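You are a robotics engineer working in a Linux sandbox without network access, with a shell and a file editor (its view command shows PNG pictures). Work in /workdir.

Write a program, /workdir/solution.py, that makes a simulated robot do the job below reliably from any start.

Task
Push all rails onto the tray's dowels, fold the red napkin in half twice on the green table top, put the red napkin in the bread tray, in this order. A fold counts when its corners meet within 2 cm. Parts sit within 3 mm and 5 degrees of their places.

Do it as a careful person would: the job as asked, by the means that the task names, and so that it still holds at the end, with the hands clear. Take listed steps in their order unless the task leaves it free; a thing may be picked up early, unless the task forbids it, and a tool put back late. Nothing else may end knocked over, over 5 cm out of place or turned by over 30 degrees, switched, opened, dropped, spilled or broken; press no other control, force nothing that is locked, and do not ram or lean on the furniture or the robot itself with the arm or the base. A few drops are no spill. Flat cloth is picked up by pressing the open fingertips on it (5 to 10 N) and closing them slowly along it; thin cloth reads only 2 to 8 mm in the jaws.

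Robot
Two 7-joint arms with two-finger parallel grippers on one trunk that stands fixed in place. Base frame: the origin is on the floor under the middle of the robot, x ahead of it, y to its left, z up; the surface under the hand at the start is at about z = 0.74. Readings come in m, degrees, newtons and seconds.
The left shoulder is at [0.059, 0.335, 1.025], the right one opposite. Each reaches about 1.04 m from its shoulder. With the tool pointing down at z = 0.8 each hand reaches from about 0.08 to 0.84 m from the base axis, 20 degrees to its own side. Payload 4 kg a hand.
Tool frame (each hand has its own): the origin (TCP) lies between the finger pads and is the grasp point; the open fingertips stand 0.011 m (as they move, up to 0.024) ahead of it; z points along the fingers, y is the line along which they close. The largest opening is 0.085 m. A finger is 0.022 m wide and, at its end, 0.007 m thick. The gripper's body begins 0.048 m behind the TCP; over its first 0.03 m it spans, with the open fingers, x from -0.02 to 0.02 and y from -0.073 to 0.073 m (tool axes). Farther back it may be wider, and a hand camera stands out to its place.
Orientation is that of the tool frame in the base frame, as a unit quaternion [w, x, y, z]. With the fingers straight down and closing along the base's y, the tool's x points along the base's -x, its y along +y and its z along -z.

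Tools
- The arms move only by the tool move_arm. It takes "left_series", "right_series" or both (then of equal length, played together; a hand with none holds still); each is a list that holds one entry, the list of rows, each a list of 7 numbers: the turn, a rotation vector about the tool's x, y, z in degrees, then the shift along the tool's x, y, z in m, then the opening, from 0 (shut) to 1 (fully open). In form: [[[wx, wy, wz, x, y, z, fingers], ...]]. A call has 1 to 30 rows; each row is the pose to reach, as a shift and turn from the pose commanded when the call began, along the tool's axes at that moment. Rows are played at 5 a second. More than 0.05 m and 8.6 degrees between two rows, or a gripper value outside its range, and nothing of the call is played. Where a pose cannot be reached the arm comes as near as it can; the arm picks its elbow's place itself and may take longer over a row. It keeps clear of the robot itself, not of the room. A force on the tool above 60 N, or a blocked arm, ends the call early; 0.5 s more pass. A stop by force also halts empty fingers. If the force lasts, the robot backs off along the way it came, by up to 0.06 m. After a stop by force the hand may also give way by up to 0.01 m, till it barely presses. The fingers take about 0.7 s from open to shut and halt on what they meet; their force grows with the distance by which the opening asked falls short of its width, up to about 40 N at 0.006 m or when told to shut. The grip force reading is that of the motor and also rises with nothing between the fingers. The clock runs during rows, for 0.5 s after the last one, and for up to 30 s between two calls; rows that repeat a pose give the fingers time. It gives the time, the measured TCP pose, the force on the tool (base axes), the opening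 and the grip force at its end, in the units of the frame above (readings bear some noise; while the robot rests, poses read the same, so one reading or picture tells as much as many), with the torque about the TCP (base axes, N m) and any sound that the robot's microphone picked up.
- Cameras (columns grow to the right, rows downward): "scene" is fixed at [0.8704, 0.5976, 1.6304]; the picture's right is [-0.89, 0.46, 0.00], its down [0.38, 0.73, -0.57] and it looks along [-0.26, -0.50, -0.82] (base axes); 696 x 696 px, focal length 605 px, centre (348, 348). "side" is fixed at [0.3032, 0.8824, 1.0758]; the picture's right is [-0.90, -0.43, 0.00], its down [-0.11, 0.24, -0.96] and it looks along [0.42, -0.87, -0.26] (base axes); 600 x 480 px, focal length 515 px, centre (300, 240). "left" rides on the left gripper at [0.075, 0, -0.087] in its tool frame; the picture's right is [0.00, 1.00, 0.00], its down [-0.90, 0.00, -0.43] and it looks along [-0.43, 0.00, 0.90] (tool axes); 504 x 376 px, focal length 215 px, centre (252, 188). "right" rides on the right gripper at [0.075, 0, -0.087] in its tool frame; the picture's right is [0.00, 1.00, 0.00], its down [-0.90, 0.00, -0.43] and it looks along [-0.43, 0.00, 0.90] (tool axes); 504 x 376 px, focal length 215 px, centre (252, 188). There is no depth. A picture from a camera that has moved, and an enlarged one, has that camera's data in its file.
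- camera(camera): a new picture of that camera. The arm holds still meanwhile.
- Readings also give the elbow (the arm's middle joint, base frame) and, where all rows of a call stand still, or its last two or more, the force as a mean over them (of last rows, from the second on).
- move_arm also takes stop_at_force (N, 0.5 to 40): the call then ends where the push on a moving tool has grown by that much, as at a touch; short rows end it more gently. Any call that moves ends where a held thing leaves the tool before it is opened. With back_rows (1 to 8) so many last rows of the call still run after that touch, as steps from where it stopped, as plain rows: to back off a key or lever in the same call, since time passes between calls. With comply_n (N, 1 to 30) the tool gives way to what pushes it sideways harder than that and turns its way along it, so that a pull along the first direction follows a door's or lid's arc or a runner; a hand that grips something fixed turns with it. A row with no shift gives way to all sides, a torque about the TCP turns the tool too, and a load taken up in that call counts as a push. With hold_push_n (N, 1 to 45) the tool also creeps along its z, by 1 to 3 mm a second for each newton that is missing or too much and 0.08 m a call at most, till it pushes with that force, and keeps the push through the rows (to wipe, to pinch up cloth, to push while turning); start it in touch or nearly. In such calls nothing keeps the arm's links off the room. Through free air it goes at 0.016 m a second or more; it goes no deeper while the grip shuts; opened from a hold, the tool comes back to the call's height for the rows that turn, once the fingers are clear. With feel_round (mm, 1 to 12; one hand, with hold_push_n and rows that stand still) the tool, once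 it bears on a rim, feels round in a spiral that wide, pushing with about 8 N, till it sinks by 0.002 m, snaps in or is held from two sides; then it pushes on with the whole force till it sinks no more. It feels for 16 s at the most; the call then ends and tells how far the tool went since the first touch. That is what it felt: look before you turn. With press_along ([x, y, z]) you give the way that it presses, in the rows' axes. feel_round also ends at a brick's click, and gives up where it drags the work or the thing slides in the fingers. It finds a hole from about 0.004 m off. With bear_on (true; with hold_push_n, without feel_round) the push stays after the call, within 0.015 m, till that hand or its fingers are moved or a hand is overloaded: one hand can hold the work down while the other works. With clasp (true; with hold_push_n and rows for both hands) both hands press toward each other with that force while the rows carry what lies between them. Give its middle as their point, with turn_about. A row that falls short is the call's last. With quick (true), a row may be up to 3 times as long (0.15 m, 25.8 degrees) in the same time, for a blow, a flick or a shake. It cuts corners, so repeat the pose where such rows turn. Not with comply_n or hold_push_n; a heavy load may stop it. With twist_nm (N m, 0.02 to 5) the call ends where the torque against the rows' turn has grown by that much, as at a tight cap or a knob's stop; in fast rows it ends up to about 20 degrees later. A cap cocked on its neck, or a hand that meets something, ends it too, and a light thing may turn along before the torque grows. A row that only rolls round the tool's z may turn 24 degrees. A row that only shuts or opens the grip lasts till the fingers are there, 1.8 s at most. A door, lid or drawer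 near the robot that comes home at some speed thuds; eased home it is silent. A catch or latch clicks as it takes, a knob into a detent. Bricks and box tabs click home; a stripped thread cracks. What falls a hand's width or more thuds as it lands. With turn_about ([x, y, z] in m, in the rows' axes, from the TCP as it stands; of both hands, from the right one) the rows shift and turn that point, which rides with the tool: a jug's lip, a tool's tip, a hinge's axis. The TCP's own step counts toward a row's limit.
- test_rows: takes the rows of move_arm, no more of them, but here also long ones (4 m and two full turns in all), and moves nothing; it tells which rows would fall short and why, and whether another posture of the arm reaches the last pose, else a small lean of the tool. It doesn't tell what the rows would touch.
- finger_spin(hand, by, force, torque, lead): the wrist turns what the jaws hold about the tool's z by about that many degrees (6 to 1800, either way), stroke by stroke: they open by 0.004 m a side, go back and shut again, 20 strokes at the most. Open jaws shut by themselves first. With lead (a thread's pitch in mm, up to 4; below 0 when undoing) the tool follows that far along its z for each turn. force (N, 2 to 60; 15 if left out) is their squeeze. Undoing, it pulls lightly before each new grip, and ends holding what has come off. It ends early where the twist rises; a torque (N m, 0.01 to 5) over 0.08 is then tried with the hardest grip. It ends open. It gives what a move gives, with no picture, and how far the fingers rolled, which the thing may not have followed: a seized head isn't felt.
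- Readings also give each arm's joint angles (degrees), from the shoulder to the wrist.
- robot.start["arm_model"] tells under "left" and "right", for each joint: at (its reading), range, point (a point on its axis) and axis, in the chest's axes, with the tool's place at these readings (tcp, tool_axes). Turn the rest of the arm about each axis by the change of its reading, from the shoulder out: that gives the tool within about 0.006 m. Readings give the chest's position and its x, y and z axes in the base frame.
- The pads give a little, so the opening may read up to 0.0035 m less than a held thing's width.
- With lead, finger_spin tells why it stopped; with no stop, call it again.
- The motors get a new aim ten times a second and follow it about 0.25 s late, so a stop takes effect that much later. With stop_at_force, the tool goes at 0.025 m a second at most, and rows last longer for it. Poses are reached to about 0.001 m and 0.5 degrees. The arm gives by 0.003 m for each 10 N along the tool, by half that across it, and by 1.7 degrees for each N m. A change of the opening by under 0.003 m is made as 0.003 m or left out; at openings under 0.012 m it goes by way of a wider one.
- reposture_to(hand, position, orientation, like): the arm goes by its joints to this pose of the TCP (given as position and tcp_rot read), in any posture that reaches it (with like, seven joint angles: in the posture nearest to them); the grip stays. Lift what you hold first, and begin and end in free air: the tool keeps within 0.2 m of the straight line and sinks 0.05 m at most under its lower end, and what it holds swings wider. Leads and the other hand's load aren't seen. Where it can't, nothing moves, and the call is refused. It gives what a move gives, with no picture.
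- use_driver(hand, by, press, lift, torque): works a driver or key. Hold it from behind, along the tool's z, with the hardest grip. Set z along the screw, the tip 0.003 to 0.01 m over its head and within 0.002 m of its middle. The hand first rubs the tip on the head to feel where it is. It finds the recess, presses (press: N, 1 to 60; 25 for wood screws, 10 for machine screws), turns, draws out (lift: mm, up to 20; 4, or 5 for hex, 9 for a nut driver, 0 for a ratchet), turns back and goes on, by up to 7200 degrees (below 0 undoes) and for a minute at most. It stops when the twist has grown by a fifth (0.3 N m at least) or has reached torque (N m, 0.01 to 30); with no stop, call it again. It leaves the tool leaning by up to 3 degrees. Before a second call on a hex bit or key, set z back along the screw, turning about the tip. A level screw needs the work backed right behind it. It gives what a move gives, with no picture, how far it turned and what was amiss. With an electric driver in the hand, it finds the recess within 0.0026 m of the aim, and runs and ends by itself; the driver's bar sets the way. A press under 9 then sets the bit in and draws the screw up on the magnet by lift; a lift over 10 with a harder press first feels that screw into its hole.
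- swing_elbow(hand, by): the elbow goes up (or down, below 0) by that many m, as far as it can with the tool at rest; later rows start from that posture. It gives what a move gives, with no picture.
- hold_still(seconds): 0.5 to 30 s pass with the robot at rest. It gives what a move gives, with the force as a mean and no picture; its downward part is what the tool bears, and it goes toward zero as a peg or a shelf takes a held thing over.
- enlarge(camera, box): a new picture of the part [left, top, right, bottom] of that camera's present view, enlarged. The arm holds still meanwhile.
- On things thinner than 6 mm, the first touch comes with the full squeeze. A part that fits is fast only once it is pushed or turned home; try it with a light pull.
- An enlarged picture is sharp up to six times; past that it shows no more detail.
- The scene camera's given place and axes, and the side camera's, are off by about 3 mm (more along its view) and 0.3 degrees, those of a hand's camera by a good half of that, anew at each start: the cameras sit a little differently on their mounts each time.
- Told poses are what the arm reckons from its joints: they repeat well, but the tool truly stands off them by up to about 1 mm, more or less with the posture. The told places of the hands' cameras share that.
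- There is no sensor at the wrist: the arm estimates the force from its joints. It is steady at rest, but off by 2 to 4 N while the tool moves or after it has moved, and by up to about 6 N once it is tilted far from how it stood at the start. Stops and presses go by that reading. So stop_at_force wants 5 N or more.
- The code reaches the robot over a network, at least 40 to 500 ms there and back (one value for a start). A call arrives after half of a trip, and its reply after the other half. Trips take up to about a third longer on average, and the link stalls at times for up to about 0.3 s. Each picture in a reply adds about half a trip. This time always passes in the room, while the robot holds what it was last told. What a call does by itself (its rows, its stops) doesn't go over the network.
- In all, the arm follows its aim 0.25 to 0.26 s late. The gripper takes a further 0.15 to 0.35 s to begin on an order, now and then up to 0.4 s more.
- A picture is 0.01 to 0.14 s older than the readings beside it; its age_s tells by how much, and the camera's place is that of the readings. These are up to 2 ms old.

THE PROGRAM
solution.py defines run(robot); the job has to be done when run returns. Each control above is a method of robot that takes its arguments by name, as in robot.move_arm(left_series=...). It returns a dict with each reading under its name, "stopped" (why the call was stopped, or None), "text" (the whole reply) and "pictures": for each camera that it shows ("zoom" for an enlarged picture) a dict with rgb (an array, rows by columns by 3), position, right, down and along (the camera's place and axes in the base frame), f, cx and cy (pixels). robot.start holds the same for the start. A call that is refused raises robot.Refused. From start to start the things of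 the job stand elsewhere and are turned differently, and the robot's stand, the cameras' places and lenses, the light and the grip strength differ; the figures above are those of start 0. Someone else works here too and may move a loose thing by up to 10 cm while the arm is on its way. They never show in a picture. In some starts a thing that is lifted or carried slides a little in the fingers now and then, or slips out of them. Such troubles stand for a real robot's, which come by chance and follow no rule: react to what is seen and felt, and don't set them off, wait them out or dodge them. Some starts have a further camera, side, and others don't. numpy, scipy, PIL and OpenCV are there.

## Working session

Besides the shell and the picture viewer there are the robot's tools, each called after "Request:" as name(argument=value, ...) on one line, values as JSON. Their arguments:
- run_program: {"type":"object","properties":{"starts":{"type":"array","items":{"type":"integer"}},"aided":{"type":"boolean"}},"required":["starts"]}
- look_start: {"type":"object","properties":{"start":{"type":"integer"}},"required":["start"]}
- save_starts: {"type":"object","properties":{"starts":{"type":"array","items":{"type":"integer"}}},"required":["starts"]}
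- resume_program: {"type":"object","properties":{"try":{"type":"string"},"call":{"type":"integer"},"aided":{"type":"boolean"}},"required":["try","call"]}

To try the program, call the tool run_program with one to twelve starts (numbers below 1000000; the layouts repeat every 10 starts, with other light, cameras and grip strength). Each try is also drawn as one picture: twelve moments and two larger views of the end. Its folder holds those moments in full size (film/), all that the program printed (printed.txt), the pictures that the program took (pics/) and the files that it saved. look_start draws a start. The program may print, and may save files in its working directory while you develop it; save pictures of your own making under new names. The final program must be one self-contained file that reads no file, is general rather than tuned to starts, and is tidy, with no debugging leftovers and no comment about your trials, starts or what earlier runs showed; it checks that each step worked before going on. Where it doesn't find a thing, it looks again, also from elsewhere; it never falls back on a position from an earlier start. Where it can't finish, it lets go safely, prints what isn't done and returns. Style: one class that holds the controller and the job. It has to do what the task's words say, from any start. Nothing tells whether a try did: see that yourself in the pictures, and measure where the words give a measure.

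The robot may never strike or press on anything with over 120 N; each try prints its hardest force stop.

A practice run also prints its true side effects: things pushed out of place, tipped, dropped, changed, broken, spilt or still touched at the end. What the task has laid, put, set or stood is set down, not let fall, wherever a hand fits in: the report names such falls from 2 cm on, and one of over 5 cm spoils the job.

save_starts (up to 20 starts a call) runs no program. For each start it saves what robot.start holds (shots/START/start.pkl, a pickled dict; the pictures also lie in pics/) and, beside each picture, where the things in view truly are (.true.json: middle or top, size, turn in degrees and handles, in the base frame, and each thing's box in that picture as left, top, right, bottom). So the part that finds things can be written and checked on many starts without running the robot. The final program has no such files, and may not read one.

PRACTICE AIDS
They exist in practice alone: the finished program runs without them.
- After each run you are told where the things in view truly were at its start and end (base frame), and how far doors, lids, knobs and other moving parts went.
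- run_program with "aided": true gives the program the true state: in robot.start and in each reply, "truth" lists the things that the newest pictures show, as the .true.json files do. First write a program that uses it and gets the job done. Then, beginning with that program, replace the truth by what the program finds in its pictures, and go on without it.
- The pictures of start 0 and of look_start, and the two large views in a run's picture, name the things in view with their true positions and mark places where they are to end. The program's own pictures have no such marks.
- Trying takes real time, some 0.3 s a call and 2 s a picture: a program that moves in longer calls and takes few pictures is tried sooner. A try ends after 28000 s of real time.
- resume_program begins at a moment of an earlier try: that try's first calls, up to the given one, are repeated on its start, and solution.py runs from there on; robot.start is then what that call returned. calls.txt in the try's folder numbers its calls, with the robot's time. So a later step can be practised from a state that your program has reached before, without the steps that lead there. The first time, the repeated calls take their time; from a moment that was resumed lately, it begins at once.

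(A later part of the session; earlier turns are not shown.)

Request:
run_program(starts=[2,3,4,5,7,8,9], aided=true)

```text
start 2: the program ran to its end; ended at 292 s after 192 calls; force stops 0; side effects: none; picture: runs/017_start2/film.png
truly, at the start (base frame, m): short tray rail middle [0.731, 0.133, 0.755], turned 172.0 degrees; short tray rail middle [0.701, 0.193, 0.755], turned 5.0 degrees; short tray rail middle [0.691, 0.261, 0.755], turned 3.0 degrees; long tray rail middle [0.739, 0.313, 0.755], turned -2.0 degrees; long tray rail middle [0.78, 0.397, 0.755], turned 9.0 degrees; red napkin middle [0.689, -0.113, 0.753], its own corners [[0.724, -0.092, 0.74], [0.78, -0.139, 0.757], [0.687, -0.262, 0.741], [0.578, -0.015, 0.741]], 38% lying open; green table top top [0.77, -0.08, 0.74], turned -90.0 degrees; bread tray inside top [0.675, -0.415, 0.752], turned -90.0 degrees; bread tray middle [0.71, -0.415, 0.758], turned -90.0 degrees
truly, at the end (base frame, m): short tray rail middle [0.797, -0.425, 0.767], turned 87.0 degrees; short tray rail middle [0.867, -0.429, 0.767], turned -93.0 degrees; short tray rail middle [0.556, -0.413, 0.767], turned -93.0 degrees; long tray rail middle [0.705, -0.547, 0.767], turned -3.0 degrees; long tray rail middle [0.718, -0.295, 0.767], turned -3.0 degrees; red napkin middle [0.689, -0.113, 0.753], its own corners [[0.724, -0.092, 0.74], [0.78, -0.139, 0.757], [0.687, -0.262, 0.741], [0.578, -0.015, 0.741]], 38% lying open; green table top top [0.77, -0.08, 0.74], turned -90.0 degrees; bread tray inside top [0.676, -0.419, 0.752], turned -93.0 degrees; bread tray middle [0.711, -0.421, 0.758], turned -93.0 degrees
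END call 192 t 291.4

start 3: the program ran to its end; ended at 781 s after 436 calls; force stops 0; side effects: none; picture: runs/017_start3/film.png
truly, at the start (base frame, m): short tray rail middle [0.714, 0.057, 0.755], turned 26.0 degrees; short tray rail middle [0.641, 0.372, 0.755], turned -151.0 degrees; short tray rail middle [0.694, 0.165, 0.755], turned 12.0 degrees; long tray rail middle [0.701, 0.235, 0.755], turned -4.0 degrees; long tray rail middle [0.726, 0.281, 0.755], turned -1.0 degrees; red napkin middle [0.696, -0.13, 0.758], its own corners [[0.727, -0.105, 0.741], [0.767, -0.167, 0.759], [0.688, -0.264, 0.741], [0.616, -0.038, 0.741]], 32% lying open; green table top top [0.77, -0.13, 0.74], turned -90.0 degrees; bread tray inside top [0.675, -0.465, 0.752], turned -90.0 degrees; bread tray middle [0.71, -0.465, 0.758], turned -90.0 degrees
truly, at the end (base frame, m): short tray rail middle [0.871, -0.479, 0.767], turned -94.0 degrees; short tray rail middle [0.57, -0.471, 0.767], turned 86.0 degrees; short tray rail middle [0.8, -0.474, 0.767], turned -95.0 degrees; long tray rail middle [0.706, -0.594, 0.787], turned -4.0 degrees; long tray rail middle [0.695, -0.34, 0.791], turned -5.0 degrees; red napkin middle [0.696, -0.13, 0.758], its own corners [[0.727, -0.105, 0.741], [0.767, -0.167, 0.759], [0.688, -0.264, 0.741], [0.616, -0.038, 0.741]], 32% lying open; green table top top [0.77, -0.13, 0.74], turned -90.0 degrees; bread tray inside top [0.68, -0.464, 0.752], turned -95.0 degrees; bread tray middle [0.715, -0.467, 0.758], turned -95.0 degrees
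The divider rail, once more: the rail has slid far in the fingers
The near rail, once more: stopped in row 2 (right hand): the held thing left the tool; the commanded pose is now the measured one
The right rail, once more: stopped in row 9 (left hand): the held thing left the tool; the commanded pose is now the measured one
The left rail, once more: the rail has been moved
The left rail, once more: the rail is not where it was seen
The left rail, once more: stopped in row 10 (left hand): the held thing left the tool; the commanded pose is now the measured one
The left rail, once more: it does not sit right
The left rail, once more: it does not sit right
The left rail, once more: it does not sit right
The left rail, once more: the held rail cannot be made out
The left rail, once more: the rail has been moved
The left rail, once more: the rail is not where it was seen
The left rail, once more: the held rail cannot be made out
The left rail, once more: it does not sit right
The left rail, once more: the rail is not where it was seen
The left rail, once more: the rail has been moved
The left rail, once more: the rail has been moved
The left rail, once more: it does not sit right
END call 436 t 780.5

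start 4: the program ran to its end; ended at 320 s after 216 calls; force stops 0; side effects: none; picture: runs/017_start4/film.png
truly, at the start (base frame, m): short tray rail middle [0.707, -0.051, 0.755], turned -1.0 degrees; short tray rail middle [0.811, 0.026, 0.755], turned 6.0 degrees; short tray rail middle [0.693, 0.123, 0.755], turned -167.0 degrees; long tray rail middle [0.71, 0.189, 0.755], turned 0.0 degrees; long tray rail middle [0.777, 0.321, 0.755], turned 2.0 degrees; red napkin middle [0.634, -0.218, 0.755], its own corners [[0.674, -0.182, 0.741], [0.724, -0.252, 0.76], [0.641, -0.31, 0.741], [0.537, -0.122, 0.742]], 36% lying open; green table top top [0.77, -0.18, 0.74], turned -90.0 degrees; bread tray inside top [0.675, -0.515, 0.752], turned -90.0 degrees
truly, at the end (base frame, m): short tray rail middle [0.868, -0.531, 0.767], turned -93.0 degrees; short tray rail middle [0.557, -0.514, 0.767], turned -93.0 degrees; short tray rail middle [0.798, -0.527, 0.767], turned 87.0 degrees; long tray rail middle [0.706, -0.648, 0.767], turned -3.0 degrees; long tray rail middle [0.719, -0.396, 0.767], turned -3.0 degrees; red napkin middle [0.634, -0.218, 0.755], its own corners [[0.674, -0.182, 0.741], [0.724, -0.252, 0.76], [0.641, -0.31, 0.741], [0.537, -0.122, 0.742]], 36% lying open; green table top top [0.77, -0.18, 0.74], turned -90.0 degrees; bread tray inside top [0.677, -0.521, 0.752], turned -93.0 degrees; bread tray middle [0.713, -0.523, 0.758], turned -93.0 degrees
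The divider rail, once more: stopped in row 6 (right hand): the held thing left the tool; the commanded pose is now the measured one
END call 216 t 319.7

start 5: the program ran to its end; ended at 332 s after 218 calls; force stops 0; side effects: none; picture: runs/017_start5/film.png
truly, at the start (base frame, m): short tray rail middle [0.709, 0.079, 0.755], turned 175.0 degrees; short tray rail middle [0.717, 0.154, 0.755], turned 12.0 degrees; short tray rail middle [0.645, 0.233, 0.755], turned 3.0 degrees; long tray rail middle [0.736, 0.31, 0.755], turned -7.0 degrees; long tray rail middle [0.739, 0.38, 0.755], turned 176.0 degrees; red napkin middle [0.696, -0.08, 0.758], its own corners [[0.727, -0.055, 0.741], [0.767, -0.117, 0.759], [0.688, -0.214, 0.741], [0.616, 0.012, 0.741]], 32% lying open; green table top top [0.77, -0.08, 0.74], turned -90.0 degrees; bread tray inside top [0.675, -0.415, 0.752], turned -90.0 degrees; bread tray middle [0.71, -0.415, 0.758], turned -90.0 degrees
truly, at the end (base frame, m): short tray rail middle [0.809, -0.489, 0.767], turned 85.0 degrees; short tray rail middle [0.738, -0.482, 0.767], turned -95.0 degrees; short tray rail middle [0.645, 0.233, 0.755], turned 3.0 degrees; long tray rail middle [0.643, -0.601, 0.767], turned -5.0 degrees; long tray rail middle [0.664, -0.35, 0.767], turned 175.0 degrees; red napkin middle [0.689, -0.058, 0.746], its own corners [[0.73, -0.051, 0.741], [0.764, -0.102, 0.749], [0.686, -0.203, 0.741], [0.619, 0.036, 0.741]], 34% lying open; green table top top [0.77, -0.08, 0.74], turned -90.0 degrees; bread tray inside top [0.618, -0.473, 0.752], turned -95.0 degrees; bread tray middle [0.654, -0.476, 0.758], turned -95.0 degrees
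The divider rail, once more: the jaws did not close on the rail
The near rail, once more: stopped in row 8 (right hand): the held thing left the tool; the commanded pose is now the measured one
The left rail, once more: it does not sit right
END call 218 t 331.8

start 7: the program ran to its end; ended at 287 s after 210 calls; force stops 0; side effects: none; picture: runs/017_start7/film.png
truly, at the start (base frame, m): short tray rail middle [0.693, 0.104, 0.755], turned 164.0 degrees; short tray rail middle [0.675, 0.19, 0.755], turned -2.0 degrees; short tray rail middle [0.747, 0.251, 0.755], turned -2.0 degrees; long tray rail middle [0.733, 0.306, 0.755], turned 4.0 degrees; long tray rail middle [0.815, 0.382, 0.755], turned -7.0 degrees; red napkin middle [0.659, -0.129, 0.753], its own corners [[0.69, -0.109, 0.741], [0.746, -0.174, 0.756], [0.667, -0.251, 0.742], [0.57, -0.011, 0.741]], 35% lying open; green table top top [0.77, -0.08, 0.74], turned -90.0 degrees; bread tray inside top [0.675, -0.415, 0.752], turned -90.0 degrees
truly, at the end (base frame, m): short tray rail middle [0.799, -0.427, 0.767], turned 87.0 degrees; short tray rail middle [0.869, -0.431, 0.767], turned -93.0 degrees; short tray rail middle [0.558, -0.413, 0.767], turned -93.0 degrees; long tray rail middle [0.707, -0.549, 0.767], turned -3.0 degrees; long tray rail middle [0.721, -0.297, 0.767], turned -3.0 degrees; red napkin middle [0.659, -0.129, 0.753], its own corners [[0.69, -0.109, 0.741], [0.746, -0.174, 0.756], [0.667, -0.251, 0.742], [0.57, -0.011, 0.741]], 35% lying open; green table top top [0.77, -0.08, 0.74], turned -90.0 degrees; bread tray inside top [0.678, -0.421, 0.752], turned -93.0 degrees; bread tray middle [0.714, -0.423, 0.758], turned -93.0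 degrees
The far rail, once more: the jaws did not close on the rail
END call 210 t 286.6

start 8: the program ran to its end; ended at 959 s after 605 calls; force stops 0; side effects: none; picture: runs/017_start8/film.png
truly, at the start (base frame, m): short tray rail middle [0.71, 0.095, 0.755], turned 0.0 degrees; short tray rail middle [0.72, 0.144, 0.755], turned -171.0 degrees; short tray rail middle [0.688, 0.043, 0.755], turned -9.0 degrees; long tray rail middle [0.752, 0.25, 0.755], turned -5.0 degrees; long tray rail middle [0.729, 0.364, 0.755], turned 176.0 degrees; red napkin middle [0.696, -0.13, 0.758], its own corners [[0.727, -0.105, 0.741], [0.767, -0.167, 0.759], [0.688, -0.264, 0.741], [0.616, -0.038, 0.741]], 32% lying open; green table top top [0.77, -0.13, 0.74], turned -90.0 degrees; bread tray inside top [0.675, -0.465, 0.752], turned -90.0 degrees; bread tray middle [0.71, -0.465, 0.758], turned -90.0 degrees
truly, at the end (base frame, m): short tray rail middle [0.795, -0.079, 0.768], turned -88.0 degrees; short tray rail middle [0.554, -0.089, 0.77], turned 93.0 degrees; short tray rail middle [0.865, -0.076, 0.768], turned -87.0 degrees; long tray rail middle [0.715, -0.208, 0.768], turned 3.0 degrees; long tray rail middle [0.704, 0.05, 0.774], turned 180.0 degrees; red napkin middle [0.666, -0.113, 0.742], its own corners [[0.709, -0.134, 0.74], [0.749, -0.174, 0.743], [0.617, -0.242, 0.741], [0.611, -0.016, 0.741]], 32% lying open; green table top top [0.77, -0.13, 0.74], turned -90.0 degrees; bread tray inside top [0.674, -0.084, 0.754], turned -87.0 degrees
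The left rail, once more: it does not sit right
The left rail, once more: the right hand does not get to its place
The left rail, once more: it does not sit right
The left rail, once more: it does not sit right
The left rail, once more: it does not sit right
The left rail, once more: the right hand does not get to its place
The left rail, once more: the right hand does not get to its place
The left rail, once more: the held rail cannot be made out
The left rail, once more: the right hand does not get to its place
The left rail, once more: the right hand does not get to its place
The left rail, once more: the held rail cannot be made out
The left rail, once more: the right hand does not get to its place
The left rail, once more: the right hand does not get to its place
The left rail, once more: the right hand does not get to its place
The left rail, once more: it does not sit right
The left rail, once more: it does not sit right
The left rail, once more: it does not sit right
The left rail, once more: no long rail stands at the free place
The left rail, once more: the tray is not in view
The left rail, once more: the tray is not in view
The left rail, once more: the tray is not in view
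The left rail, once more: the tray is not in view
The left rail, once more: the tray is not in view
The left rail, once more: the tray is not in view
Crash line 959, in build_tray
    raise Setback("the %s rail is not on its dowels" % slot)
<run_path>.Setback: the left rail is not on its dowels

END call 605 t 958.9

start 9: the program ran to its end; ended at 291 s after 177 calls; force stops 0; side effects: none; picture: runs/017_start9/film.png
truly, at the start (base frame, m): short tray rail middle [0.71, 0.145, 0.755], turned 0.0 degrees; short tray rail middle [0.691, 0.04, 0.755], turned -176.0 degrees; short tray rail middle [0.672, 0.185, 0.755], turned -2.0 degrees; long tray rail middle [0.744, 0.265, 0.755], turned -6.0 degrees; long tray rail middle [0.692, 0.431, 0.755], turned -175.0 degrees; red napkin middle [0.696, -0.126, 0.754], its own corners [[0.732, -0.104, 0.741], [0.778, -0.134, 0.766], [0.67, -0.257, 0.741], [0.6, -0.018, 0.741]], 37% lying open; green table top top [0.77, -0.08, 0.74], turned -90.0 degrees; bread tray inside top [0.675, -0.415, 0.752], turned -90.0 degrees; bread tray middle [0.71, -0.415, 0.758], turned -90.0 degrees
truly, at the end (base frame, m): short tray rail middle [0.798, -0.427, 0.767], turned -92.0 degrees; short tray rail middle [0.869, -0.43, 0.767], turned 87.0 degrees; short tray rail middle [0.558, -0.416, 0.767], turned -93.0 degrees; long tray rail middle [0.708, -0.549, 0.767], turned -3.0 degrees; long tray rail middle [0.719, -0.297, 0.767], turned 177.0 degrees; red napkin middle [0.696, -0.126, 0.754], its own corners [[0.732, -0.104, 0.741], [0.778, -0.134, 0.766], [0.67, -0.257, 0.741], [0.6, -0.018, 0.741]], 37% lying open; green table top top [0.77, -0.08, 0.74], turned -90.0 degrees; bread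 tray inside top [0.678, -0.421, 0.752], turned -93.0 degrees; bread tray middle [0.713, -0.423, 0.758], turned -93.0 degrees
The far rail, once more: the jaws did not close on the rail
END call 177 t 290.9
```

```bash
cd /workdir; grep -vE 'fit_body|find_hole|track_tray|true:' runs/017_start5/log.txt | cut -c1-220 | sed -n '30,200p'
```

```text
  < find_rails = ((short, P([0.7177 0.1556 0.7548]|[12.  0.  0.]), True), (long, P([0.7407 0.3801 0.7548]|[-4.  0.  0.]), True), (long, P([0.7393 0.3096 0.7548]|[-6.  0.  0.]), True), (short, P([0.6462 0.2343 0.7548]|[2.
  > pick_rail (right, (short, P([0.7177 0.1556 0.7548]|[12.  0.  0.]), True))  [call 47 t=62]
      [51] stopped in row 5 (right hand): the force on the tool changed by as much as was asked; the commanded pose now l 
  ! pick_rail: the jaws did not close on the rail [call 52]
! fetch_rail: the jaws did not close on the rail [call 52]
The divider rail, once more: the jaws did not close on the rail
   tray P([ 0.6023 -0.4539  0.7468]|[-2.7  0.  -0. ]) err mm [1.3 1.1] true yaw -93.0 tilt 1 table_z 0.7398
< rail_sits = False [call 55 cpu 0.0]
> draw_tray_near ((divider))  [call 55 t=76]
> fetch_rail (short, 1)  [call 55 t=76]
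  < find_rails = ((short, P([0.6462 0.2343 0.7548]|[2. 0. 0.]), True), (long, P([0.7407 0.3801 0.7548]|[-4.  0.  0.]), True), (long, P([0.7387 0.3096 0.7548]|[-8.  0.  0.]), True), (short, P([0.6394 0.1567 0.7548]|[14.  
  > pick_rail (right, (short, P([0.6394 0.1567 0.7548]|[14.  0.  0.]), True))  [call 59 t=79]
  < pick_rail = P([-0.008  -0.0001  0.0138]|[   0.   -29.9 -179.7]) [call 66 cpu 0.1]
< fetch_rail = P([-0.008  -0.0001  0.0138]|[   0.   -29.9 -179.7]) [call 66 cpu 1.5]
> seat_rail (divider, P([-0.008  -0.0001  0.0138]|[   0.   -29.9 -179.7]))  [call 66 t=90]
  < rail_in_hand = (P([-0.0075 -0.0001  0.0141]|[  -0.3  -29.9 -179.5]), [253.322 185.265], view) [call 67 cpu 0.0]
  < rail_in_hand = (P([-0.0075 -0.0001  0.0141]|[  -0.3  -29.9 -179.5]), [254.3237 185.553 ], view) [call 69 cpu 0.0]
     tray P([ 0.6016 -0.455   0.7468]|[-3.  0. -0.]) err mm [0.6 0. ] true yaw -93.0 tilt 1 table_z 0.7398
  > push_rail (P([ 0.6865 -0.4589  0.7827]|[-93.1 -29.9 179.6]))  [call 74 t=100]
      [76] stopped in row 3 (right hand): it sank and bears again, or is held from two sides; the commanded pose is now t ['the right tool went since the first touch: [-0.0003, 0.0003, -0.0228]']
  < push_rail = True [call 76 cpu 0.0]
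     off goal mm [-0.8 -0.3 -0.7] [-0.1, -1.1, 1.9]
   tray P([ 0.6025 -0.4547  0.7468]|[-2.9 -0.  -0. ]) err mm [1.5 0.3] true yaw -93.0 tilt 1 table_z 0.7398
< rail_sits = True [call 80 cpu 0.0]
> put_tray_back ()  [call 80 t=111]
     tray P([ 0.6021 -0.4543  0.7468]|[-2.9 -0.  -0. ]) err mm [1.1 0.7] true yaw -93.0 tilt 1 table_z 0.7398
  > slide_tray ([0.1119 0.0306 0.    ])  [call 82 t=112]
       tray P([ 0.6021 -0.4543  0.7468]|[-2.9 -0.  -0. ]) err mm [1.1 0.7] true yaw -93.0 tilt 1 table_z 0.7398
      [87] stopped in row 8 (right hand): the held thing left the tool; the commanded pose is now the measured one 
  ! slide_tray: stopped in row 8 (right hand): the held thing left the tool; the commanded pose is now the measured one [call 87]
! put_tray_back: stopped in row 8 (right hand): the held thing left the tool; the commanded pose is now the measured one [call 87]
The near rail, once more: stopped in row 8 (right hand): the held thing left the tool; the commanded pose is now the measured one
   tray P([ 0.6118 -0.4442  0.7468]|[-2.9 -0.  -0. ]) err mm [-16.2   1.8] true yaw -93.0 tilt 0 table_z 0.7398
< rail_sits = True [call 90 cpu 0.0]
> put_tray_back ()  [call 90 t=124]
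     tray P([ 0.6279 -0.4457  0.7468]|[-2.8 -0.  -0. ]) err mm [-0.1  0.3] true yaw -93.0 tilt 0 table_z 0.7398
  > slide_tray ([0.0859 0.0225 0.    ])  [call 92 t=125]
       tray P([ 0.6279 -0.4457  0.7468]|[-2.8 -0.  -0. ]) err mm [-0.1  0.3] true yaw -93.0 tilt 0 table_z 0.7398
     tray P([ 0.7128 -0.4202  0.7468]|[-1.3 -0.  -0. ]) err mm [ 0.8 -0.2] true yaw -91.0 tilt 0 table_z 0.7398
> draw_tray_near ((right))  [call 101 t=139]
> fetch_rail (long, 0)  [call 101 t=139]
  < find_rails = ((long, P([0.7413 0.381  0.7548]|[-4.  0.  0.]), True), (short, P([0.647  0.2333 0.7548]|[2. 0. 0.]), True), (long, P([0.7399 0.3103 0.7548]|[-8.  0.  0.]), True)) [call 105 cpu 1.4]
  < free_place = P([0.72   0.05   0.7548]|[0. 0. 0.]) [call 105 cpu 0.2]
  > pick_rail (left, (long, P([0.7399 0.3103 0.7548]|[-8.  0.  0.]), True))  [call 105 t=142]
  < pick_rail = P([-0.0188  0.      0.0081]|[ -0.  -29.8 179.9]) [call 110 cpu 0.1]
  > lay_rail (left, P([-0.0188  0.      0.0081]|[ -0.  -29.8 179.9]), P([0.72   0.05   0.7548]|[0. 0. 0.]))  [call 110 t=152]
      [112] stopped in row 6 (left hand): the force on the tool changed by as much as was asked; the commanded pose now li 
  > pick_rail (right, (long, P([0.72   0.05   0.7548]|[0. 0. 0.]), True))  [call 114 t=158]
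  < pick_rail = P([-0.0191 -0.0001  0.0085]|[   0.   -29.9 -179.8]) [call 119 cpu 0.1]
< fetch_rail = P([-0.0191 -0.0001  0.0085]|[   0.   -29.9 -179.8]) [call 119 cpu 2.0]
> seat_rail (right, P([-0.0191 -0.0001  0.0085]|[   0.   -29.9 -179.8]))  [call 119 t=166]
  < rail_in_hand = (P([-0.0182 -0.0001  0.0091]|[  -0.1  -29.9 -179.8]), [253.7605 110.8415], view) [call 120 cpu 0.1]
  < rail_in_hand = (P([-0.0182 -0.0001  0.0091]|[  -0.1  -29.9 -179.8]), [253.7373 112.5268], view) [call 122 cpu 0.0]
     tray P([ 0.7129 -0.4196  0.7468]|[-1.3 -0.  -0. ]) err mm [0.9 0.4] true yaw -91.0 tilt 0 table_z 0.7398
  > push_rail (P([ 0.7213 -0.5459  0.7837]|[ -1.2 -29.9 179.8]))  [call 127 t=176]
      [129] stopped in row 6 (right hand): the force on the tool changed by as much as was asked; the commanded pose now l 
  < push_rail = True [call 129 cpu 0.0]
     off goal mm [0.8 0.4 2.1] [1.4, -2.6, 5.2]
   tray P([ 0.7135 -0.4197  0.7468]|[-1.3 -0.  -0. ]) err mm [1.5 0.3] true yaw -91.0 tilt 0 table_z 0.7398
< rail_sits = True [call 133 cpu 0.0]
> put_tray_back ()  [call 133 t=184]
> draw_tray_near ((left))  [call 133 t=184]
> fetch_rail (long, 0)  [call 133 t=184]
  < find_rails = ((long, P([0.742  0.3809 0.7548]|[-4.  0.  0.]), True), (short, P([0.6467 0.2333 0.7548]|[2. 0. 0.]), True)) [call 137 cpu 1.1]
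  < free_place = P([0.71   0.05   0.7548]|[-5.  0.  0.]) [call 137 cpu 0.2]
  > pick_rail (left, (long, P([0.742  0.3809 0.7548]|[-4.  0.  0.]), True))  [call 137 t=186]
  < pick_rail = P([-0.0187  0.      0.0072]|[  0.  -29.9 180. ]) [call 142 cpu 0.1]
  > lay_rail (left, P([-0.0187  0.      0.0072]|[  0.  -29.9 180. ]), P([0.71   0.05   0.7548]|[-5.  0.  0.]))  [call 142 t=196]
      [144] stopped in row 6 (left hand): the force on the tool changed by as much as was asked; the commanded pose now li 
  > pick_rail (right, (long, P([0.71   0.05   0.7548]|[-5.  0.  0.]), True))  [call 146 t=204]
  < pick_rail = P([-0.0165  0.0001  0.0117]|[  0.  -29.7 179.8]) [call 151 cpu 0.1]
< fetch_rail = P([-0.0165  0.0001  0.0117]|[  0.  -29.7 179.8]) [call 151 cpu 1.6]
> seat_rail (left, P([-0.0165  0.0001  0.0117]|[  0.  -29.7 179.8]))  [call 151 t=212]
  < rail_in_hand = (P([-0.0162 -0.0001  0.0119]|[  0.  -29.7 179.8]), [254.0019 103.4169], view) [call 152 cpu 0.1]
  < rail_in_hand = (P([-0.0162 -0.0001  0.0119]|[  0.  -29.7 179.8]), [253.8562 104.1337], view) [call 154 cpu 0.0]
     tray P([ 0.7138 -0.4193  0.7468]|[-1.3 -0.  -0. ]) err mm [1.8 0.7] true yaw -91.0 tilt 0 table_z 0.7398
  > push_rail (P([ 0.725  -0.2937  0.7851]|[  -1.5  -29.7 -179.7]))  [call 160 t=221]
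      [162] stopped in row 3 (right hand): it sank and bears again, or is held from two sides; the commanded pose is now t ['the right tool went since the first touch: [-0.0026, -0.0053, -0.0144]']
      [163]  ['the right tool went since the first touch: [0.001, 0.0096, -0.0055]']
  < push_rail = False [call 163 cpu 0.0]
     off goal mm [-1.   4.5  7.8] [-4.2, 1.5, 10.0]
      [164]  ["right hand out of reach, approached as far as the arm can: row 1 (row 1: the arm can't take that pose from this posture; short by 0.0 m and 3.0 degrees)"]
   tray P([ 0.7134 -0.4116  0.7468]|[-1.1 -0.  -0. ]) err mm [ 1.4 -0.6] true yaw -91.0 tilt 0 table_z 0.7398
< rail_sits = False [call 167 cpu 0.0]
The left rail, once more: it does not sit right
   tray P([ 0.7133 -0.4117  0.7468]|[-1.1 -0.  -0. ]) err mm [ 1.3 -0.7] true yaw -91.0 tilt 0 table_z 0.7398
< rail_sits = False [call 169 cpu 0.0]
> put_tray_back ()  [call 169 t=255]
> draw_tray_near ((left))  [call 169 t=255]
> fetch_rail (long, 1)  [call 169 t=255]
  < find_rails = ((short, P([0.6467 0.2355 0.7548]|[2. 0. 0.]), True), (short, P([ 0.7788 -0.3001  0.7548]|[-18.   0.   0.]), True), (long, P([ 0.7251 -0.3186  0.7548]|[-8.  0.  0.]), True)) [call 173 cpu 1.4]
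  > pick_rail (right, (long, P([ 0.7251 -0.3186  0.7548]|[-8.  0.  0.]), True))  [call 173 t=258]
  < free_place = P([0.71   0.05   0.7548]|[-5.  0.  0.]) [call 175 cpu 0.2]
  > rescue_rail (right, (long, P([ 0.7251 -0.3186  0.7548]|[-8.  0.  0.]), True), P([0.71   0.05   0.7548]|[-5.  0.  0.]))  [call 175 t=262]
    < find_rails = ((long, P([ 0.7359 -0.2858  0.7548]|[2. 0. 0.]), True)) [call 177 cpu 0.8]
    < find_rails = ((long, P([ 0.7351 -0.2892  0.7548]|[2. 0. 0.]), True)) [call 179 cpu 0.8]
      [181] stopped in row 16 (right hand): the force on the tool changed by as much as was asked; the commanded pose now  
    > lay_rail (right, P([-0.0364  0.     -0.0073]|[  0.  -30.1 180. ]), P([0.71   0.05   0.7548]|[-5.  0.  0.]), 0.0300)  [call 182 t=273]
      [185] stopped in row 4 (right hand): the force on the tool changed by as much as was asked; the commanded pose now l 
  > pick_rail (right, (long, P([0.71   0.05   0.7548]|[-5.  0.  0.]), True))  [call 187 t=282]
      [191] stopped in row 8 (right hand): the force on the tool changed by as much as was asked; the commanded pose now l 
  < pick_rail = P([-0.0243  0.0003  0.016 ]|[  0.  -30.1 179.4]) [call 192 cpu 0.1]
< fetch_rail = P([-0.0243  0.0003  0.016 ]|[  0.  -30.1 179.4]) [call 192 cpu 3.7]
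> seat_rail (left, P([-0.0243  0.0003  0.016 ]|[  0.  -30.1 179.4]))  [call 192 t=288]
  < rail_in_hand = (P([-0.0261 -0.0021  0.015 ]|[ -0.  -30.1 179.4]), [251.5732 143.1732], view) [call 193 cpu 0.1]
  < rail_in_hand = (P([-0.0303 -0.0002 -0.0152]|[  1.  -27.1 178.9]), [258.444  143.5854], view) [call 195 cpu 0.1]
     tray P([ 0.7133 -0.4117  0.7468]|[-1.1 -0.  -0. ]) err mm [29.3 20.3] true yaw -95.0 tilt 11 table_z 0.7398
     tray P([ 0.7133 -0.4117  0.7468]|[-1.1 -0.  -0. ]) err mm [63.3 93.3] true yaw -92.0 tilt 29 table_z 0.7398
  < find_tray = None [call 199 cpu 0.1]
     tray P([ 0.7353 -0.5104  0.7468]|[-24.8   0.    0. ]) err mm [85.3 -6.4] true yaw -92.0 tilt 30 table_z 0.7398
     tray P([ 0.7353 -0.5104  0.7468]|[-24.8   0.    0. ]) err mm [ 83.3 -35.4] true yaw -91.0 tilt 0 table_z 0.7398
  < find_tray = None [call 202 cpu 0.3]
     tray P([ 0.6607 -0.4744  0.7468]|[-0.8  0.   0. ]) err mm [8.7 0.6] true yaw -91.0 tilt 0 table_z 0.7398
     tray P([ 0.6533 -0.4751  0.7468]|[-0.7 -0.   0. ]) err mm [ 1.3 -0.1] true yaw -91.0 tilt 0 table_z 0.7398
  < rail_in_hand = (P([-0.0297 -0.0001 -0.0154]|[  0.3 -28.7 179.3]), [255.8638 146.7318], view) [call 206 cpu 0.1]
     tray P([ 0.6536 -0.4741  0.7468]|[-0.8 -0.   0. ]) err mm [1.6 0.9] true yaw -91.0 tilt 0 table_z 0.7398
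  > push_rail (P([ 0.6887 -0.3485  0.7675]|[  -0.9  -28.7 -179.3]))  [call 211 t=305]
      [213] stopped in row 3 (right hand): it sank and bears again, or is held from two sides; the commanded pose is now t ['the right tool went since the first touch: [-0.001, 0.0001, -0.0136]']
      [214]  ['the right tool went since the first touch: [0.0097, -0.0041, -0.0001]']
  < push_rail = False [call 214 cpu 0.0]
     off goal mm [ 8.8 -4.3 10.8] [3.8, -2.8, 9.2]
   tray P([ 0.6549 -0.4763  0.7468]|[-4.7 -0.   0. ]) err mm [ 0.9 -0.3] true yaw -95.0 tilt 0 table_z 0.7398
< rail_sits = True [call 218 cpu 0.0]
> put_tray_back ()  [call 218 t=332]
END call 218 t 331.8
```

```bash
cd /workdir && for s in 8 3; do echo == $s; awk '/seat_rail \(left/{c++} c==1' runs/017_start$s/log.txt | cut -c1-260 | head -34; done; for s in 2 4 7 9; do echo == $s; grep -A5 'push_rail (' runs/017_start$s/log.txt | grep -E 'push_rail \(|touch|off goal' | cut -c1-250 | sed 's/stopped in row.*the commanded pose//'; done
```

```text
== 8
> seat_rail (left, P([-0.0193 -0.      0.0055]|[   0.   -29.5 -179.9]))  [call 149 t=206]
    < fit_body = (P([0.712  0.0516 0.7557]|[ 0. -0.  0.]), [0.3171 0.3171 0.     0.    ]) [call 150 cpu 0.0]
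    < find_hole = [248.0642  97.2773] [call 150 cpu 0.0]
    < fit_body = (P([0.7123 0.0516 0.7557]|[ 0. -0. -0.]), [0.3171 0.3171 0.     0.    ]) [call 150 cpu 0.0]
  < rail_in_hand = (P([-0.019  -0.0002  0.0056]|[  -0.3  -29.5 -179.8]), [248.0642  97.2773], view) [call 150 cpu 0.1]
    < fit_body = (P([ 0.7143 -0.3749  0.8091]|[-2.   0.4  0. ]), [0.2439 0.2073 0.     0.    ]) [call 152 cpu 0.0]
    < find_hole = [248.3574  97.6963] [call 152 cpu 0.0]
  < rail_in_hand = (P([-0.019  -0.0002  0.0056]|[  -0.3  -29.5 -179.8]), [248.3574  97.6963], view) [call 152 cpu 0.0]
    < fit_body = (P([ 0.7127 -0.4704  0.7477]|[-1.7 -0.  -0. ]), [0.     0.4268 0.0746 1.403 ]) [call 153 cpu 0.1]
  < track_tray = True [call 153 cpu 0.1]
     tray P([ 0.7127 -0.4704  0.7477]|[-1.7 -0.  -0. ]) err mm [ 1.7 -0.4] true yaw -92.0 tilt 0 table_z 0.7407
  > push_rail (P([ 0.7302 -0.3451  0.782 ]|[ -2.  -29.5 179.9]))  [call 158 t=215]
      [160] stopped in row 4 (right hand): the force on the tool changed by as much as was asked; the commanded pose now l 
      [161] stopped in row 3 (right hand): it sank and bears again, or is held from two sides; the commanded pose is now t ['the right tool went since the first touch: [-0.0051, 0.0016, -0.0044]']
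      [162] stopped in row 3 (right hand): it sank and bears again, or is held from two sides; the commanded pose is now t ['the right tool went since the first touch: [-0.0056, 0.0058, -0.0127]']
  < push_rail = True [call 162 cpu 0.0]
     off goal mm [-9.4  6.8 -1.2] [0.2, -0.6, -0.3]
  < fit_body = (P([ 0.7071 -0.4712  0.7477]|[-0.1 -0.  -0. ]), [0.7805 0.6829 0.4179 1.9104]) [call 166 cpu 0.0]
< track_tray = True [call 166 cpu 0.0]
   tray P([ 0.7071 -0.4712  0.7477]|[-0.1 -0.  -0. ]) err mm [ 2.1 -1.2] true yaw -90.0 tilt 0 table_z 0.7407
  < fit_body = (P([ 0.709  -0.3369  0.7677]|[-2.7 -0.  -0. ]), [0.0244 0.6098 0.     1.    ]) [call 166 cpu 0.0]
< rail_sits = False [call 166 cpu 0.0]
   true: [('s', [0.791, -0.47, 0.767], -90.0, 0), ('s', [0.549, -0.469, 0.767], 90.0, 0), ('s', [0.861, -0.471, 0.768], -90.0, 1), ('l', [0.705, -0.596, 0.767], 0.0, 0), ('l', [0.706, -0.338, 0.769], 177.0, 0)]
The left rail, once more: it does not sit right
  < fit_body = (P([ 0.7074 -0.4706  0.7477]|[-0.2 -0.  -0. ]), [0.8049 0.6341 0.2985 1.9254]) [call 168 cpu 0.0]
< track_tray = True [call 168 cpu 0.0]
   tray P([ 0.7074 -0.4706  0.7477]|[-0.2 -0.  -0. ]) err mm [ 2.4 -0.6] true yaw -90.0 tilt 0 table_z 0.7407
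  < fit_body = (P([ 0.7094 -0.3363  0.7677]|[-2.7 -0.  -0. ]), [0.0732 0.6098 0.     1.    ]) [call 168 cpu 0.0]
< rail_sits = False [call 168 cpu 0.0]
   true: [('s', [0.791, -0.47, 0.767], -90.0, 0), ('s', [0.549, -0.469, 0.767], 90.0, 0), ('s', [0.861, -0.471, 0.768], -90.0, 1), ('l', [0.705, -0.596, 0.767], 0.0, 0), ('l', [0.706, -0.338, 0.769], 177.0, 0)]
> put_tray_back ()  [call 168 t=249]
> draw_tray_near ((left))  [call 168 t=249]
> fetch_rail (long, 1)  [call 168 t=249]
  < find_rails = ((long, P([ 0.7012 -0.3367  0.7557]|[2. 0. 0.]), True)) [call 172 cpu 1.4]
== 3
> seat_rail (left, P([-0.0181  0.      0.0077]|[  0.  -30.2 180. ]))  [call 202 t=370]
    < fit_body = (P([0.718  0.1088 0.7547]|[-1.1  0.   0. ]), [0.3293 0.3293 0.     0.    ]) [call 203 cpu 0.0]
    < find_hole = [251.1017  99.5808] [call 203 cpu 0.0]
    < fit_body = (P([0.7184 0.1088 0.7547]|[-1. -0. -0.]), [0.3293 0.3293 0.     0.    ]) [call 203 cpu 0.0]
  < rail_in_hand = (P([-0.0178  0.0002  0.0079]|[ -0.  -30.2 180. ]), [251.1017  99.5808], view) [call 203 cpu 0.1]
    < fit_body = (P([ 0.726  -0.3734  0.808 ]|[-4.7  0.   0.1]), [0.2439 0.2195 0.     0.    ]) [call 205 cpu 0.0]
    < find_hole = [250.9032  99.8924] [call 205 cpu 0.0]
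  < rail_in_hand = (P([-0.0178  0.0002  0.0079]|[ -0.  -30.2 180. ]), [250.9032  99.8924], view) [call 205 cpu 0.0]
    < fit_body = (P([ 0.7181 -0.4663  0.7467]|[-4.6 -0.  -0. ]), [0.     0.4146 0.0299 1.3582]) [call 206 cpu 0.1]
  < track_tray = True [call 206 cpu 0.1]
     tray P([ 0.7181 -0.4663  0.7467]|[-4.6 -0.  -0. ]) err mm [2.1 0.7] true yaw -95.0 tilt 0 table_z 0.7397
  > push_rail (P([ 0.7397 -0.3414  0.7824]|[  -4.7  -30.2 -179.9]))  [call 211 t=382]
      [213] stopped in row 3 (right hand): it sank and bears again, or is held from two sides; the commanded pose is now t ['the right tool went since the first touch: [-0.0004, 0.0002, -0.0231]']
  < push_rail = True [call 213 cpu 0.0]
     off goal mm [-1.   0.  -0.5] [-2.6, -1.4, 1.6]
  < fit_body = (P([ 0.7185 -0.4691  0.7467]|[-4.4 -0.  -0. ]), [0.4634 0.3049 0.3433 2.1045]) [call 217 cpu 0.0]
< track_tray = True [call 217 cpu 0.0]
   tray P([ 0.7185 -0.4691  0.7467]|[-4.4 -0.  -0. ]) err mm [ 2.5 -2.1] true yaw -95.0 tilt 0 table_z 0.7397
  < fit_body = (P([ 0.7289 -0.3394  0.7667]|[-4.4 -0.  -0. ]), [0.0244 0.5732 0.     1.    ]) [call 217 cpu 0.0]
< rail_sits = False [call 217 cpu 0.0]
   true: [('s', [0.871, -0.479, 0.767], -94.0, 0), ('s', [0.576, -0.458, 0.767], 84.0, 0), ('s', [0.801, -0.473, 0.767], -95.0, 0), ('l', [0.707, -0.588, 0.785], -7.0, 5), ('l', [0.726, -0.341, 0.767], -5.0, 0)]
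The left rail, once more: it does not sit right
  < fit_body = (P([ 0.7178 -0.4707  0.7467]|[-4.7 -0.  -0. ]), [0.7927 0.1463 0.4478 2.194 ]) [call 219 cpu 0.0]
< track_tray = True [call 219 cpu 0.0]
   tray P([ 0.7178 -0.4707  0.7467]|[-4.7 -0.  -0. ]) err mm [ 1.8 -3.7] true yaw -95.0 tilt 0 table_z 0.7397
  < fit_body = (P([ 0.7285 -0.3399  0.7667]|[-4.5 -0.  -0. ]), [0.0244 0.5854 0.     1.    ]) [call 219 cpu 0.0]
< rail_sits = False [call 219 cpu 0.0]
   true: [('s', [0.871, -0.479, 0.767], -94.0, 0), ('s', [0.576, -0.458, 0.767], 84.0, 0), ('s', [0.801, -0.473, 0.767], -95.0, 0), ('l', [0.707, -0.588, 0.785], -7.0, 5), ('l', [0.726, -0.341, 0.767], -5.0, 0)]
> put_tray_back ()  [call 219 t=394]
> draw_tray_near ((left))  [call 219 t=394]
> fetch_rail (long, 3)  [call 219 t=394]
  < find_rails = ((long, P([ 0.7317 -0.3362  0.7547]|[-6.  0.  0.]), True), (long, P([ 0.7301 -0.3569  0.7547]|[-4.  0.  0.]), True), (long, P([ 0.7094 -0.6453  0.7547]|[2. 0. 0.]), True)) [call 223 cpu 1.6]
     true: [('s', [0.871, -0.479, 0.767], -94.0, 0), ('s', [0.576, -0.458, 0.767], 84.0, 0), ('s', [0.801, -0.473, 0.767], -95.0, 0), ('l', [0.707, -0.588, 0.785], -7.0, 5), ('l', [0.726, -0.341, 0.767], -5.0, 0)]
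  > pick_rail (right, (long, P([ 0.7301 -0.3569  0.7547]|[-4.  0.  0.]), True))  [call 223 t=397]
== 2
  > push_rail (P([ 0.7581 -0.4636  0.7832]|[-93.2 -30.  179.7]))  [call 44 t=62]
     off goal mm [-0.2 -0.1  0.2] [-0.2, 0.7, 2.8]
  > push_rail (P([ 0.6875 -0.4594  0.784 ]|[ -93.7  -30.1 -179.8]))  [call 76 t=114]
      [78]  is now t ['the right tool went since the first touch: [-0.0015, 0.0001, -0.0241]']
     off goal mm [-1.1 -0.4 -1.2] [0.0, 0.5, 1.0]
  > push_rail (P([ 0.5564 -0.417   0.7807]|[-92.9 -29.9 179.8]))  [call 119 t=183]
     off goal mm [-0.   0.  -0.5] [0.4, 1.6, 2.3]
  > push_rail (P([ 0.7201 -0.547   0.7805]|[ -2.7 -30.2 179.7]))  [call 152 t=232]
      [155]  is now t ['the right tool went since the first touch: [-0.0013, -0.0003, -0.0166]']
     off goal mm [-0.7  0.  -0.4] [1.5, 0.8, 1.7]
  > push_rail (P([ 0.7309 -0.2951  0.7831]|[ -2.8 -30.3 179.8]))  [call 186 t=284]
     off goal mm [ 0.7 -0.1 -0.2] [0.7, 0.0, 1.1]
== 4
  > push_rail (P([ 0.7403 -0.5732  0.7866]|[-93.9 -29.  179.7]))  [call 47 t=63]
     off goal mm [ 0.3 -0.1  0.4] [-0.5, 0.6, 1.1]
  > push_rail (P([ 0.6701 -0.5685  0.7842]|[-94.  -30.1 179.9]))  [call 101 t=154]
     off goal mm [ 0.1 -0.2 -0.5] [-0.2, -2.6, 0.2]
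  > push_rail (P([ 0.5569 -0.5185  0.7821]|[-93.  -29.9 180. ]))  [call 135 t=205]
     off goal mm [-0.1  0.1 -0.1] [-1.6, -0.4, 0.8]
  > push_rail (P([ 0.7188 -0.6492  0.7833]|[  -3.1  -30.3 -179.7]))  [call 173 t=261]
     off goal mm [0.2 0.4 1.9] [-1.0, -1.9, -0.8]
  > push_rail (P([ 0.731  -0.3973  0.7865]|[  -3.1  -29.8 -179.7]))  [call 210 t=312]
     off goal mm [ 0.5  0.2 -0.1] [0.8, -1.6, -0.4]
== 7
  > push_rail (P([ 0.745  -0.4715  0.7807]|[ -94.   -30.1 -179.8]))  [call 63 t=76]
     off goal mm [-0.3 -0.3  0. ] [-2.4, 0.2, -1.3]
  > push_rail (P([ 0.6747 -0.4676  0.7814]|[ -94.2  -30.  -179.8]))  [call 95 t=121]
      [97]  is now t ['the right tool went since the first touch: [-0.002, 0.0002, -0.0239]']
     off goal mm [-1.6 -0.2 -1.2] [-1.4, -0.9, -1.4]
  > push_rail (P([ 0.5573 -0.4154  0.7813]|[ -93.7  -29.9 -179.8]))  [call 137 t=183]
     off goal mm [-0.5 -0.1 -0. ] [-1.4, 0.4, -1.4]
  > push_rail (P([ 0.7218 -0.549   0.7826]|[  -3.8  -29.8 -179.7]))  [call 170 t=228]
      [173]  is now t ['the right tool went since the first touch: [-0.0017, -0.0013, -0.0172]']
     off goal mm [-1.2 -1.1 -1.5] [-1.2, 1.2, -1.6]
  > push_rail (P([ 0.734  -0.2975  0.7814]|[  -3.8  -29.5 -179.9]))  [call 204 t=279]
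     off goal mm [ 0.  -0.3 -0. ] [-1.2, -0.2, -0.5]
== 9
  > push_rail (P([ 0.7562 -0.4595  0.7832]|[-92.9 -29.8 179.7]))  [call 49 t=70]
      [51]  is now t ['the right tool went since the first touch: [-0.0033, -0.0024, -0.0228]']
     off goal mm [-2.4 -3.1 -1.5] [0.1, -2.9, 2.4]
  > push_rail (P([ 0.6836 -0.4576  0.7839]|[-93.2 -29.9 180. ]))  [call 71 t=111]
      [73]  ['the right tool went since the first touch: [0.0025, 0.0035, -0.0005]']
     off goal mm [ 2.4  3.1 -1. ] [-1.4, 3.7, 7.6]
  > push_rail (P([ 0.5576 -0.4126  0.7859]|[ -92.8  -30.3 -180. ]))  [call 105 t=180]
     off goal mm [-0.  -0.4  0. ] [-0.9, -1.7, 1.7]
  > push_rail (P([ 0.7192 -0.5492  0.7838]|[ -2.8 -30.1 179.9]))  [call 138 t=232]
     off goal mm [ 0.6 -0.2 -0.1] [-1.8, 1.0, 1.1]
  > push_rail (P([ 0.7273 -0.2974  0.7854]|[  -2.7  -28.6 -179.8]))  [call 171 t=281]
      [173]  is now t ['the right tool went since the first touch: [-0.0006, 0.0004, -0.023]']
     off goal mm [-1.2  0.5  0.1] [-0.1, -0.6, -1.3]
```

```bash
cd /workdir && grep -nE 'rail_sits|once more|seat_rail \(|push_rail|off goal|touch' runs/017_start3/log.txt | cut -c1-230 | sed 's/stopped in row.*the commanded pose//' | head -48; ls runs/017_start3/pics | grep png | tr '\n' ' ' | cut -c1-2500; head -30 runs/017_start3/calls.txt | cut -c1-100
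```

```text
33:> seat_rail (far, P([-0.008  -0.      0.0141]|[   0.   -29.8 -180. ]))  [call 29 t=44]
44:  > push_rail (P([ 0.7595 -0.5137  0.7829]|[-92.9 -29.8 180. ]))  [call 37 t=57]
46:  < push_rail = True [call 39 cpu 0.0]
47:     off goal mm [-0.1 -0.1  0.3] [-0.9, -1.7, 3.0]
52:< rail_sits = True [call 43 cpu 0.0]
63:> seat_rail (divider, P([-0.008   0.      0.0132]|[  0.  -29.7 179.9]))  [call 52 t=84]
68:The divider rail, once more: the rail has slid far in the fingers
75:< rail_sits = False [call 59 cpu 0.0]
88:> seat_rail (divider, P([-0.0082 -0.      0.014 ]|[   0.   -29.9 -179.9]))  [call 70 t=114]
100:  > push_rail (P([ 0.6892 -0.5109  0.7861]|[-93.1 -28.5 179.9]))  [call 78 t=126]
101:      [80]  is now t ['the right tool went since the first touch: [-0.0021, 0.0002, -0.024]']
102:  < push_rail = True [call 80 cpu 0.0]
103:     off goal mm [-1.6  0.  -0.6] [0.4, 0.0, 0.3]
108:< rail_sits = True [call 84 cpu 0.0]
137:> seat_rail (near, P([-0.0083 -0.      0.0128]|[   0.   -30.1 -179.9]))  [call 113 t=191]
150:The near rail, once more:  is now the measured one
155:< rail_sits = True [call 121 cpu 0.0]
171:The right rail, once more:  is now the measured one
176:< rail_sits = False [call 134 cpu 0.0]
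188:> seat_rail (right, P([-0.0198  0.      0.0077]|[  0.  -30.2 179.9]))  [call 143 t=241]
199:  > push_rail (P([ 0.721  -0.5977  0.7833]|[  -2.2  -30.2 -179.9]))  [call 152 t=254]
201:      [155]  ['the right tool went since the first touch: [0.0001, 0.0058, -0.0026]']
202:      [156]  ['the right tool went since the first touch: [-0.0017, 0.0033, -0.002]']
203:  < push_rail = False [call 156 cpu 0.1]
204:     off goal mm [-0.5  9.3 12.2] [0.6, -2.0, 6.1]
209:< rail_sits = True [call 160 cpu 0.0]
225:The left rail, once more: the rail has been moved
230:< rail_sits = False [call 170 cpu 0.0]
246:The left rail, once more: the rail is not where it was seen
251:< rail_sits = False [call 180 cpu 0.0]
267:The left rail, once more:  is now the measured one
272:< rail_sits = False [call 193 cpu 0.0]
284:> seat_rail (left, P([-0.0181  0.      0.0077]|[  0.  -30.2 180. ]))  [call 202 t=370]
295:  > push_rail (P([ 0.7397 -0.3414  0.7824]|[  -4.7  -30.2 -179.9]))  [call 211 t=382]
296:      [213]  is now t ['the right tool went since the first touch: [-0.0004, 0.0002, -0.0231]']
297:  < push_rail = True [call 213 cpu 0.0]
298:     off goal mm [-1.   0.  -0.5] [-2.6, -1.4, 1.6]
303:< rail_sits = False [call 217 cpu 0.0]
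305:The left rail, once more: it does not sit right
310:< rail_sits = False [call 219 cpu 0.0]
325:> seat_rail (left, P([-0.0242  0.      0.0154]|[  0. -30. 180.]))  [call 230 t=410]
336:  > push_rail (P([ 0.7408 -0.3429  0.7921]|[  -4.4  -30.  -180. ]))  [call 239 t=419]
338:      [242]  ['the right tool went since the first touch: [-0.0022, -0.0011, -0.0012]']
339:      [243]  ['the right tool went since the first touch: [-0.0048, 0.0071, -0.0009]']
340:  < push_rail = False [call 243 cpu 0.1]
341:     off goal mm [-6.3  6.1  9.3] [-3.5, -1.9, 8.9]
346:< rail_sits = False [call 247 cpu 0.0]
348:The left rail, once more: it does not sit right
000_left.png 000_right.png 000_scene.png 000_side.png 004_zoom.png 005_zoom.png 006_left.png 007_right.png 008_scene.png 010_right.png 013_right.png 015_right.png 024_right.png 027_left.png 028_right.png 029_scene.png 031_right.png 036_zoom.png 039_zoom.png 040_right.png 053_right.png 055_left.png 056_right.png 057_scene.png 059_right.png 065_zoom.png 073_right.png 075_left.png 076_right.png 077_scene.png 080_right.png 082_right.png 087_zoom.png 090_zoom.png 091_right.png 103_right.png 105_right.png 108_right.png 116_right.png 119_left.png 120_right.png 121_scene.png 123_left.png 134_right.png 138_zoom.png 141_zoom.png 142_right.png 147_right.png 149_left.png 150_right.png 151_scene.png 153_left.png 161_right.png 163_left.png 164_right.png 165_scene.png 167_right.png 171_zoom.png 174_zoom.png 175_right.png 190_right.png 192_left.png 193_right.png 194_scene.png 196_right.png 198_right.png 200_right.png 203_left.png 204_right.png 205_scene.png 207_right.png 209_right.png 211_right.png 213_left.png 215_right.png 216_scene.png 218_left.png 226_right.png 228_left.png 229_right.png 230_scene.png 232_right.png 236_zoom.png 238_zoom.png 239_right.png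 251_right.png 253_right.png 255_left.png 256_right.png 257_scene.png 259_right.png 261_right.png 265_zoom.png 267_zoom.png 268_right.png 283_right.png 285_right.png 287_left.png 288_right.png 289_scene.png 291_right.png 293_right.png 309_right.png 311_right.png 315_zoom.png 318_zoom.png 319_right.png 328_right.png 330_right.png 332_left.png 333_right.png 334_scene.png 336_right.png 338_right.png 342_zoom.png 348_right.png 350_left.png 351_right.png 352_scene.png 354_right.png 356_right.png 358_right.png 360_left.png 361_right.png 362_scene.png 364_right.png 366_right.png 368_right.png 370_left.png 371_right.png 372_scene.png 374_right.png 376_right.png 380_zoom.png 386_right.png 388_left.png 389_right.png 390_scene.png 392_right.png 394_right.png 398_zoom.png 400_zoom.png 401_right.png 415_right.png 417_right.png 419_left.png 420_right.png 421_scene.png 423_right.png 425_right.png 427_right.png 429_left.png 430_right.png 431_scene.png 433_right.png 435_right.png 437_right.png 439_left.png 440_right.png 441_scene.png 443_right.png 445_right.png 447_right.png 449_left.png 450_right.png 451_scene.png 453_right.png 455_right.png 459_zoom.png 461_zoom.png 462_right.png 473_right.png 475_right.png 
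1 5.7 s move_arm
2 7.1 s move_arm
3 7.4 s enlarge
4 7.9 s enlarge
5 8.4 s camera
6 8.8 s camera
7 9.3 s camera
8 12.5 s move_arm
9 12.8 s camera
10 14.3 s move_arm
11 14.7 s camera
12 16.9 s move_arm
13 17.2 s camera
14 20.2 s move_arm
15 21.8 s move_arm
16 25.0 s move_arm
17 26.6 s move_arm
18 27.9 s move_arm
19 29.9 s move_arm
20 30.2 s camera
21 33.5 s move_arm
22 33.8 s camera
23 34.3 s camera
24 34.8 s camera
25 38.8 s move_arm
26 39.1 s camera
27 40.7 s move_arm
28 43.1 s move_arm
29 44.5 s move_arm
30 44.8 s enlarge
```

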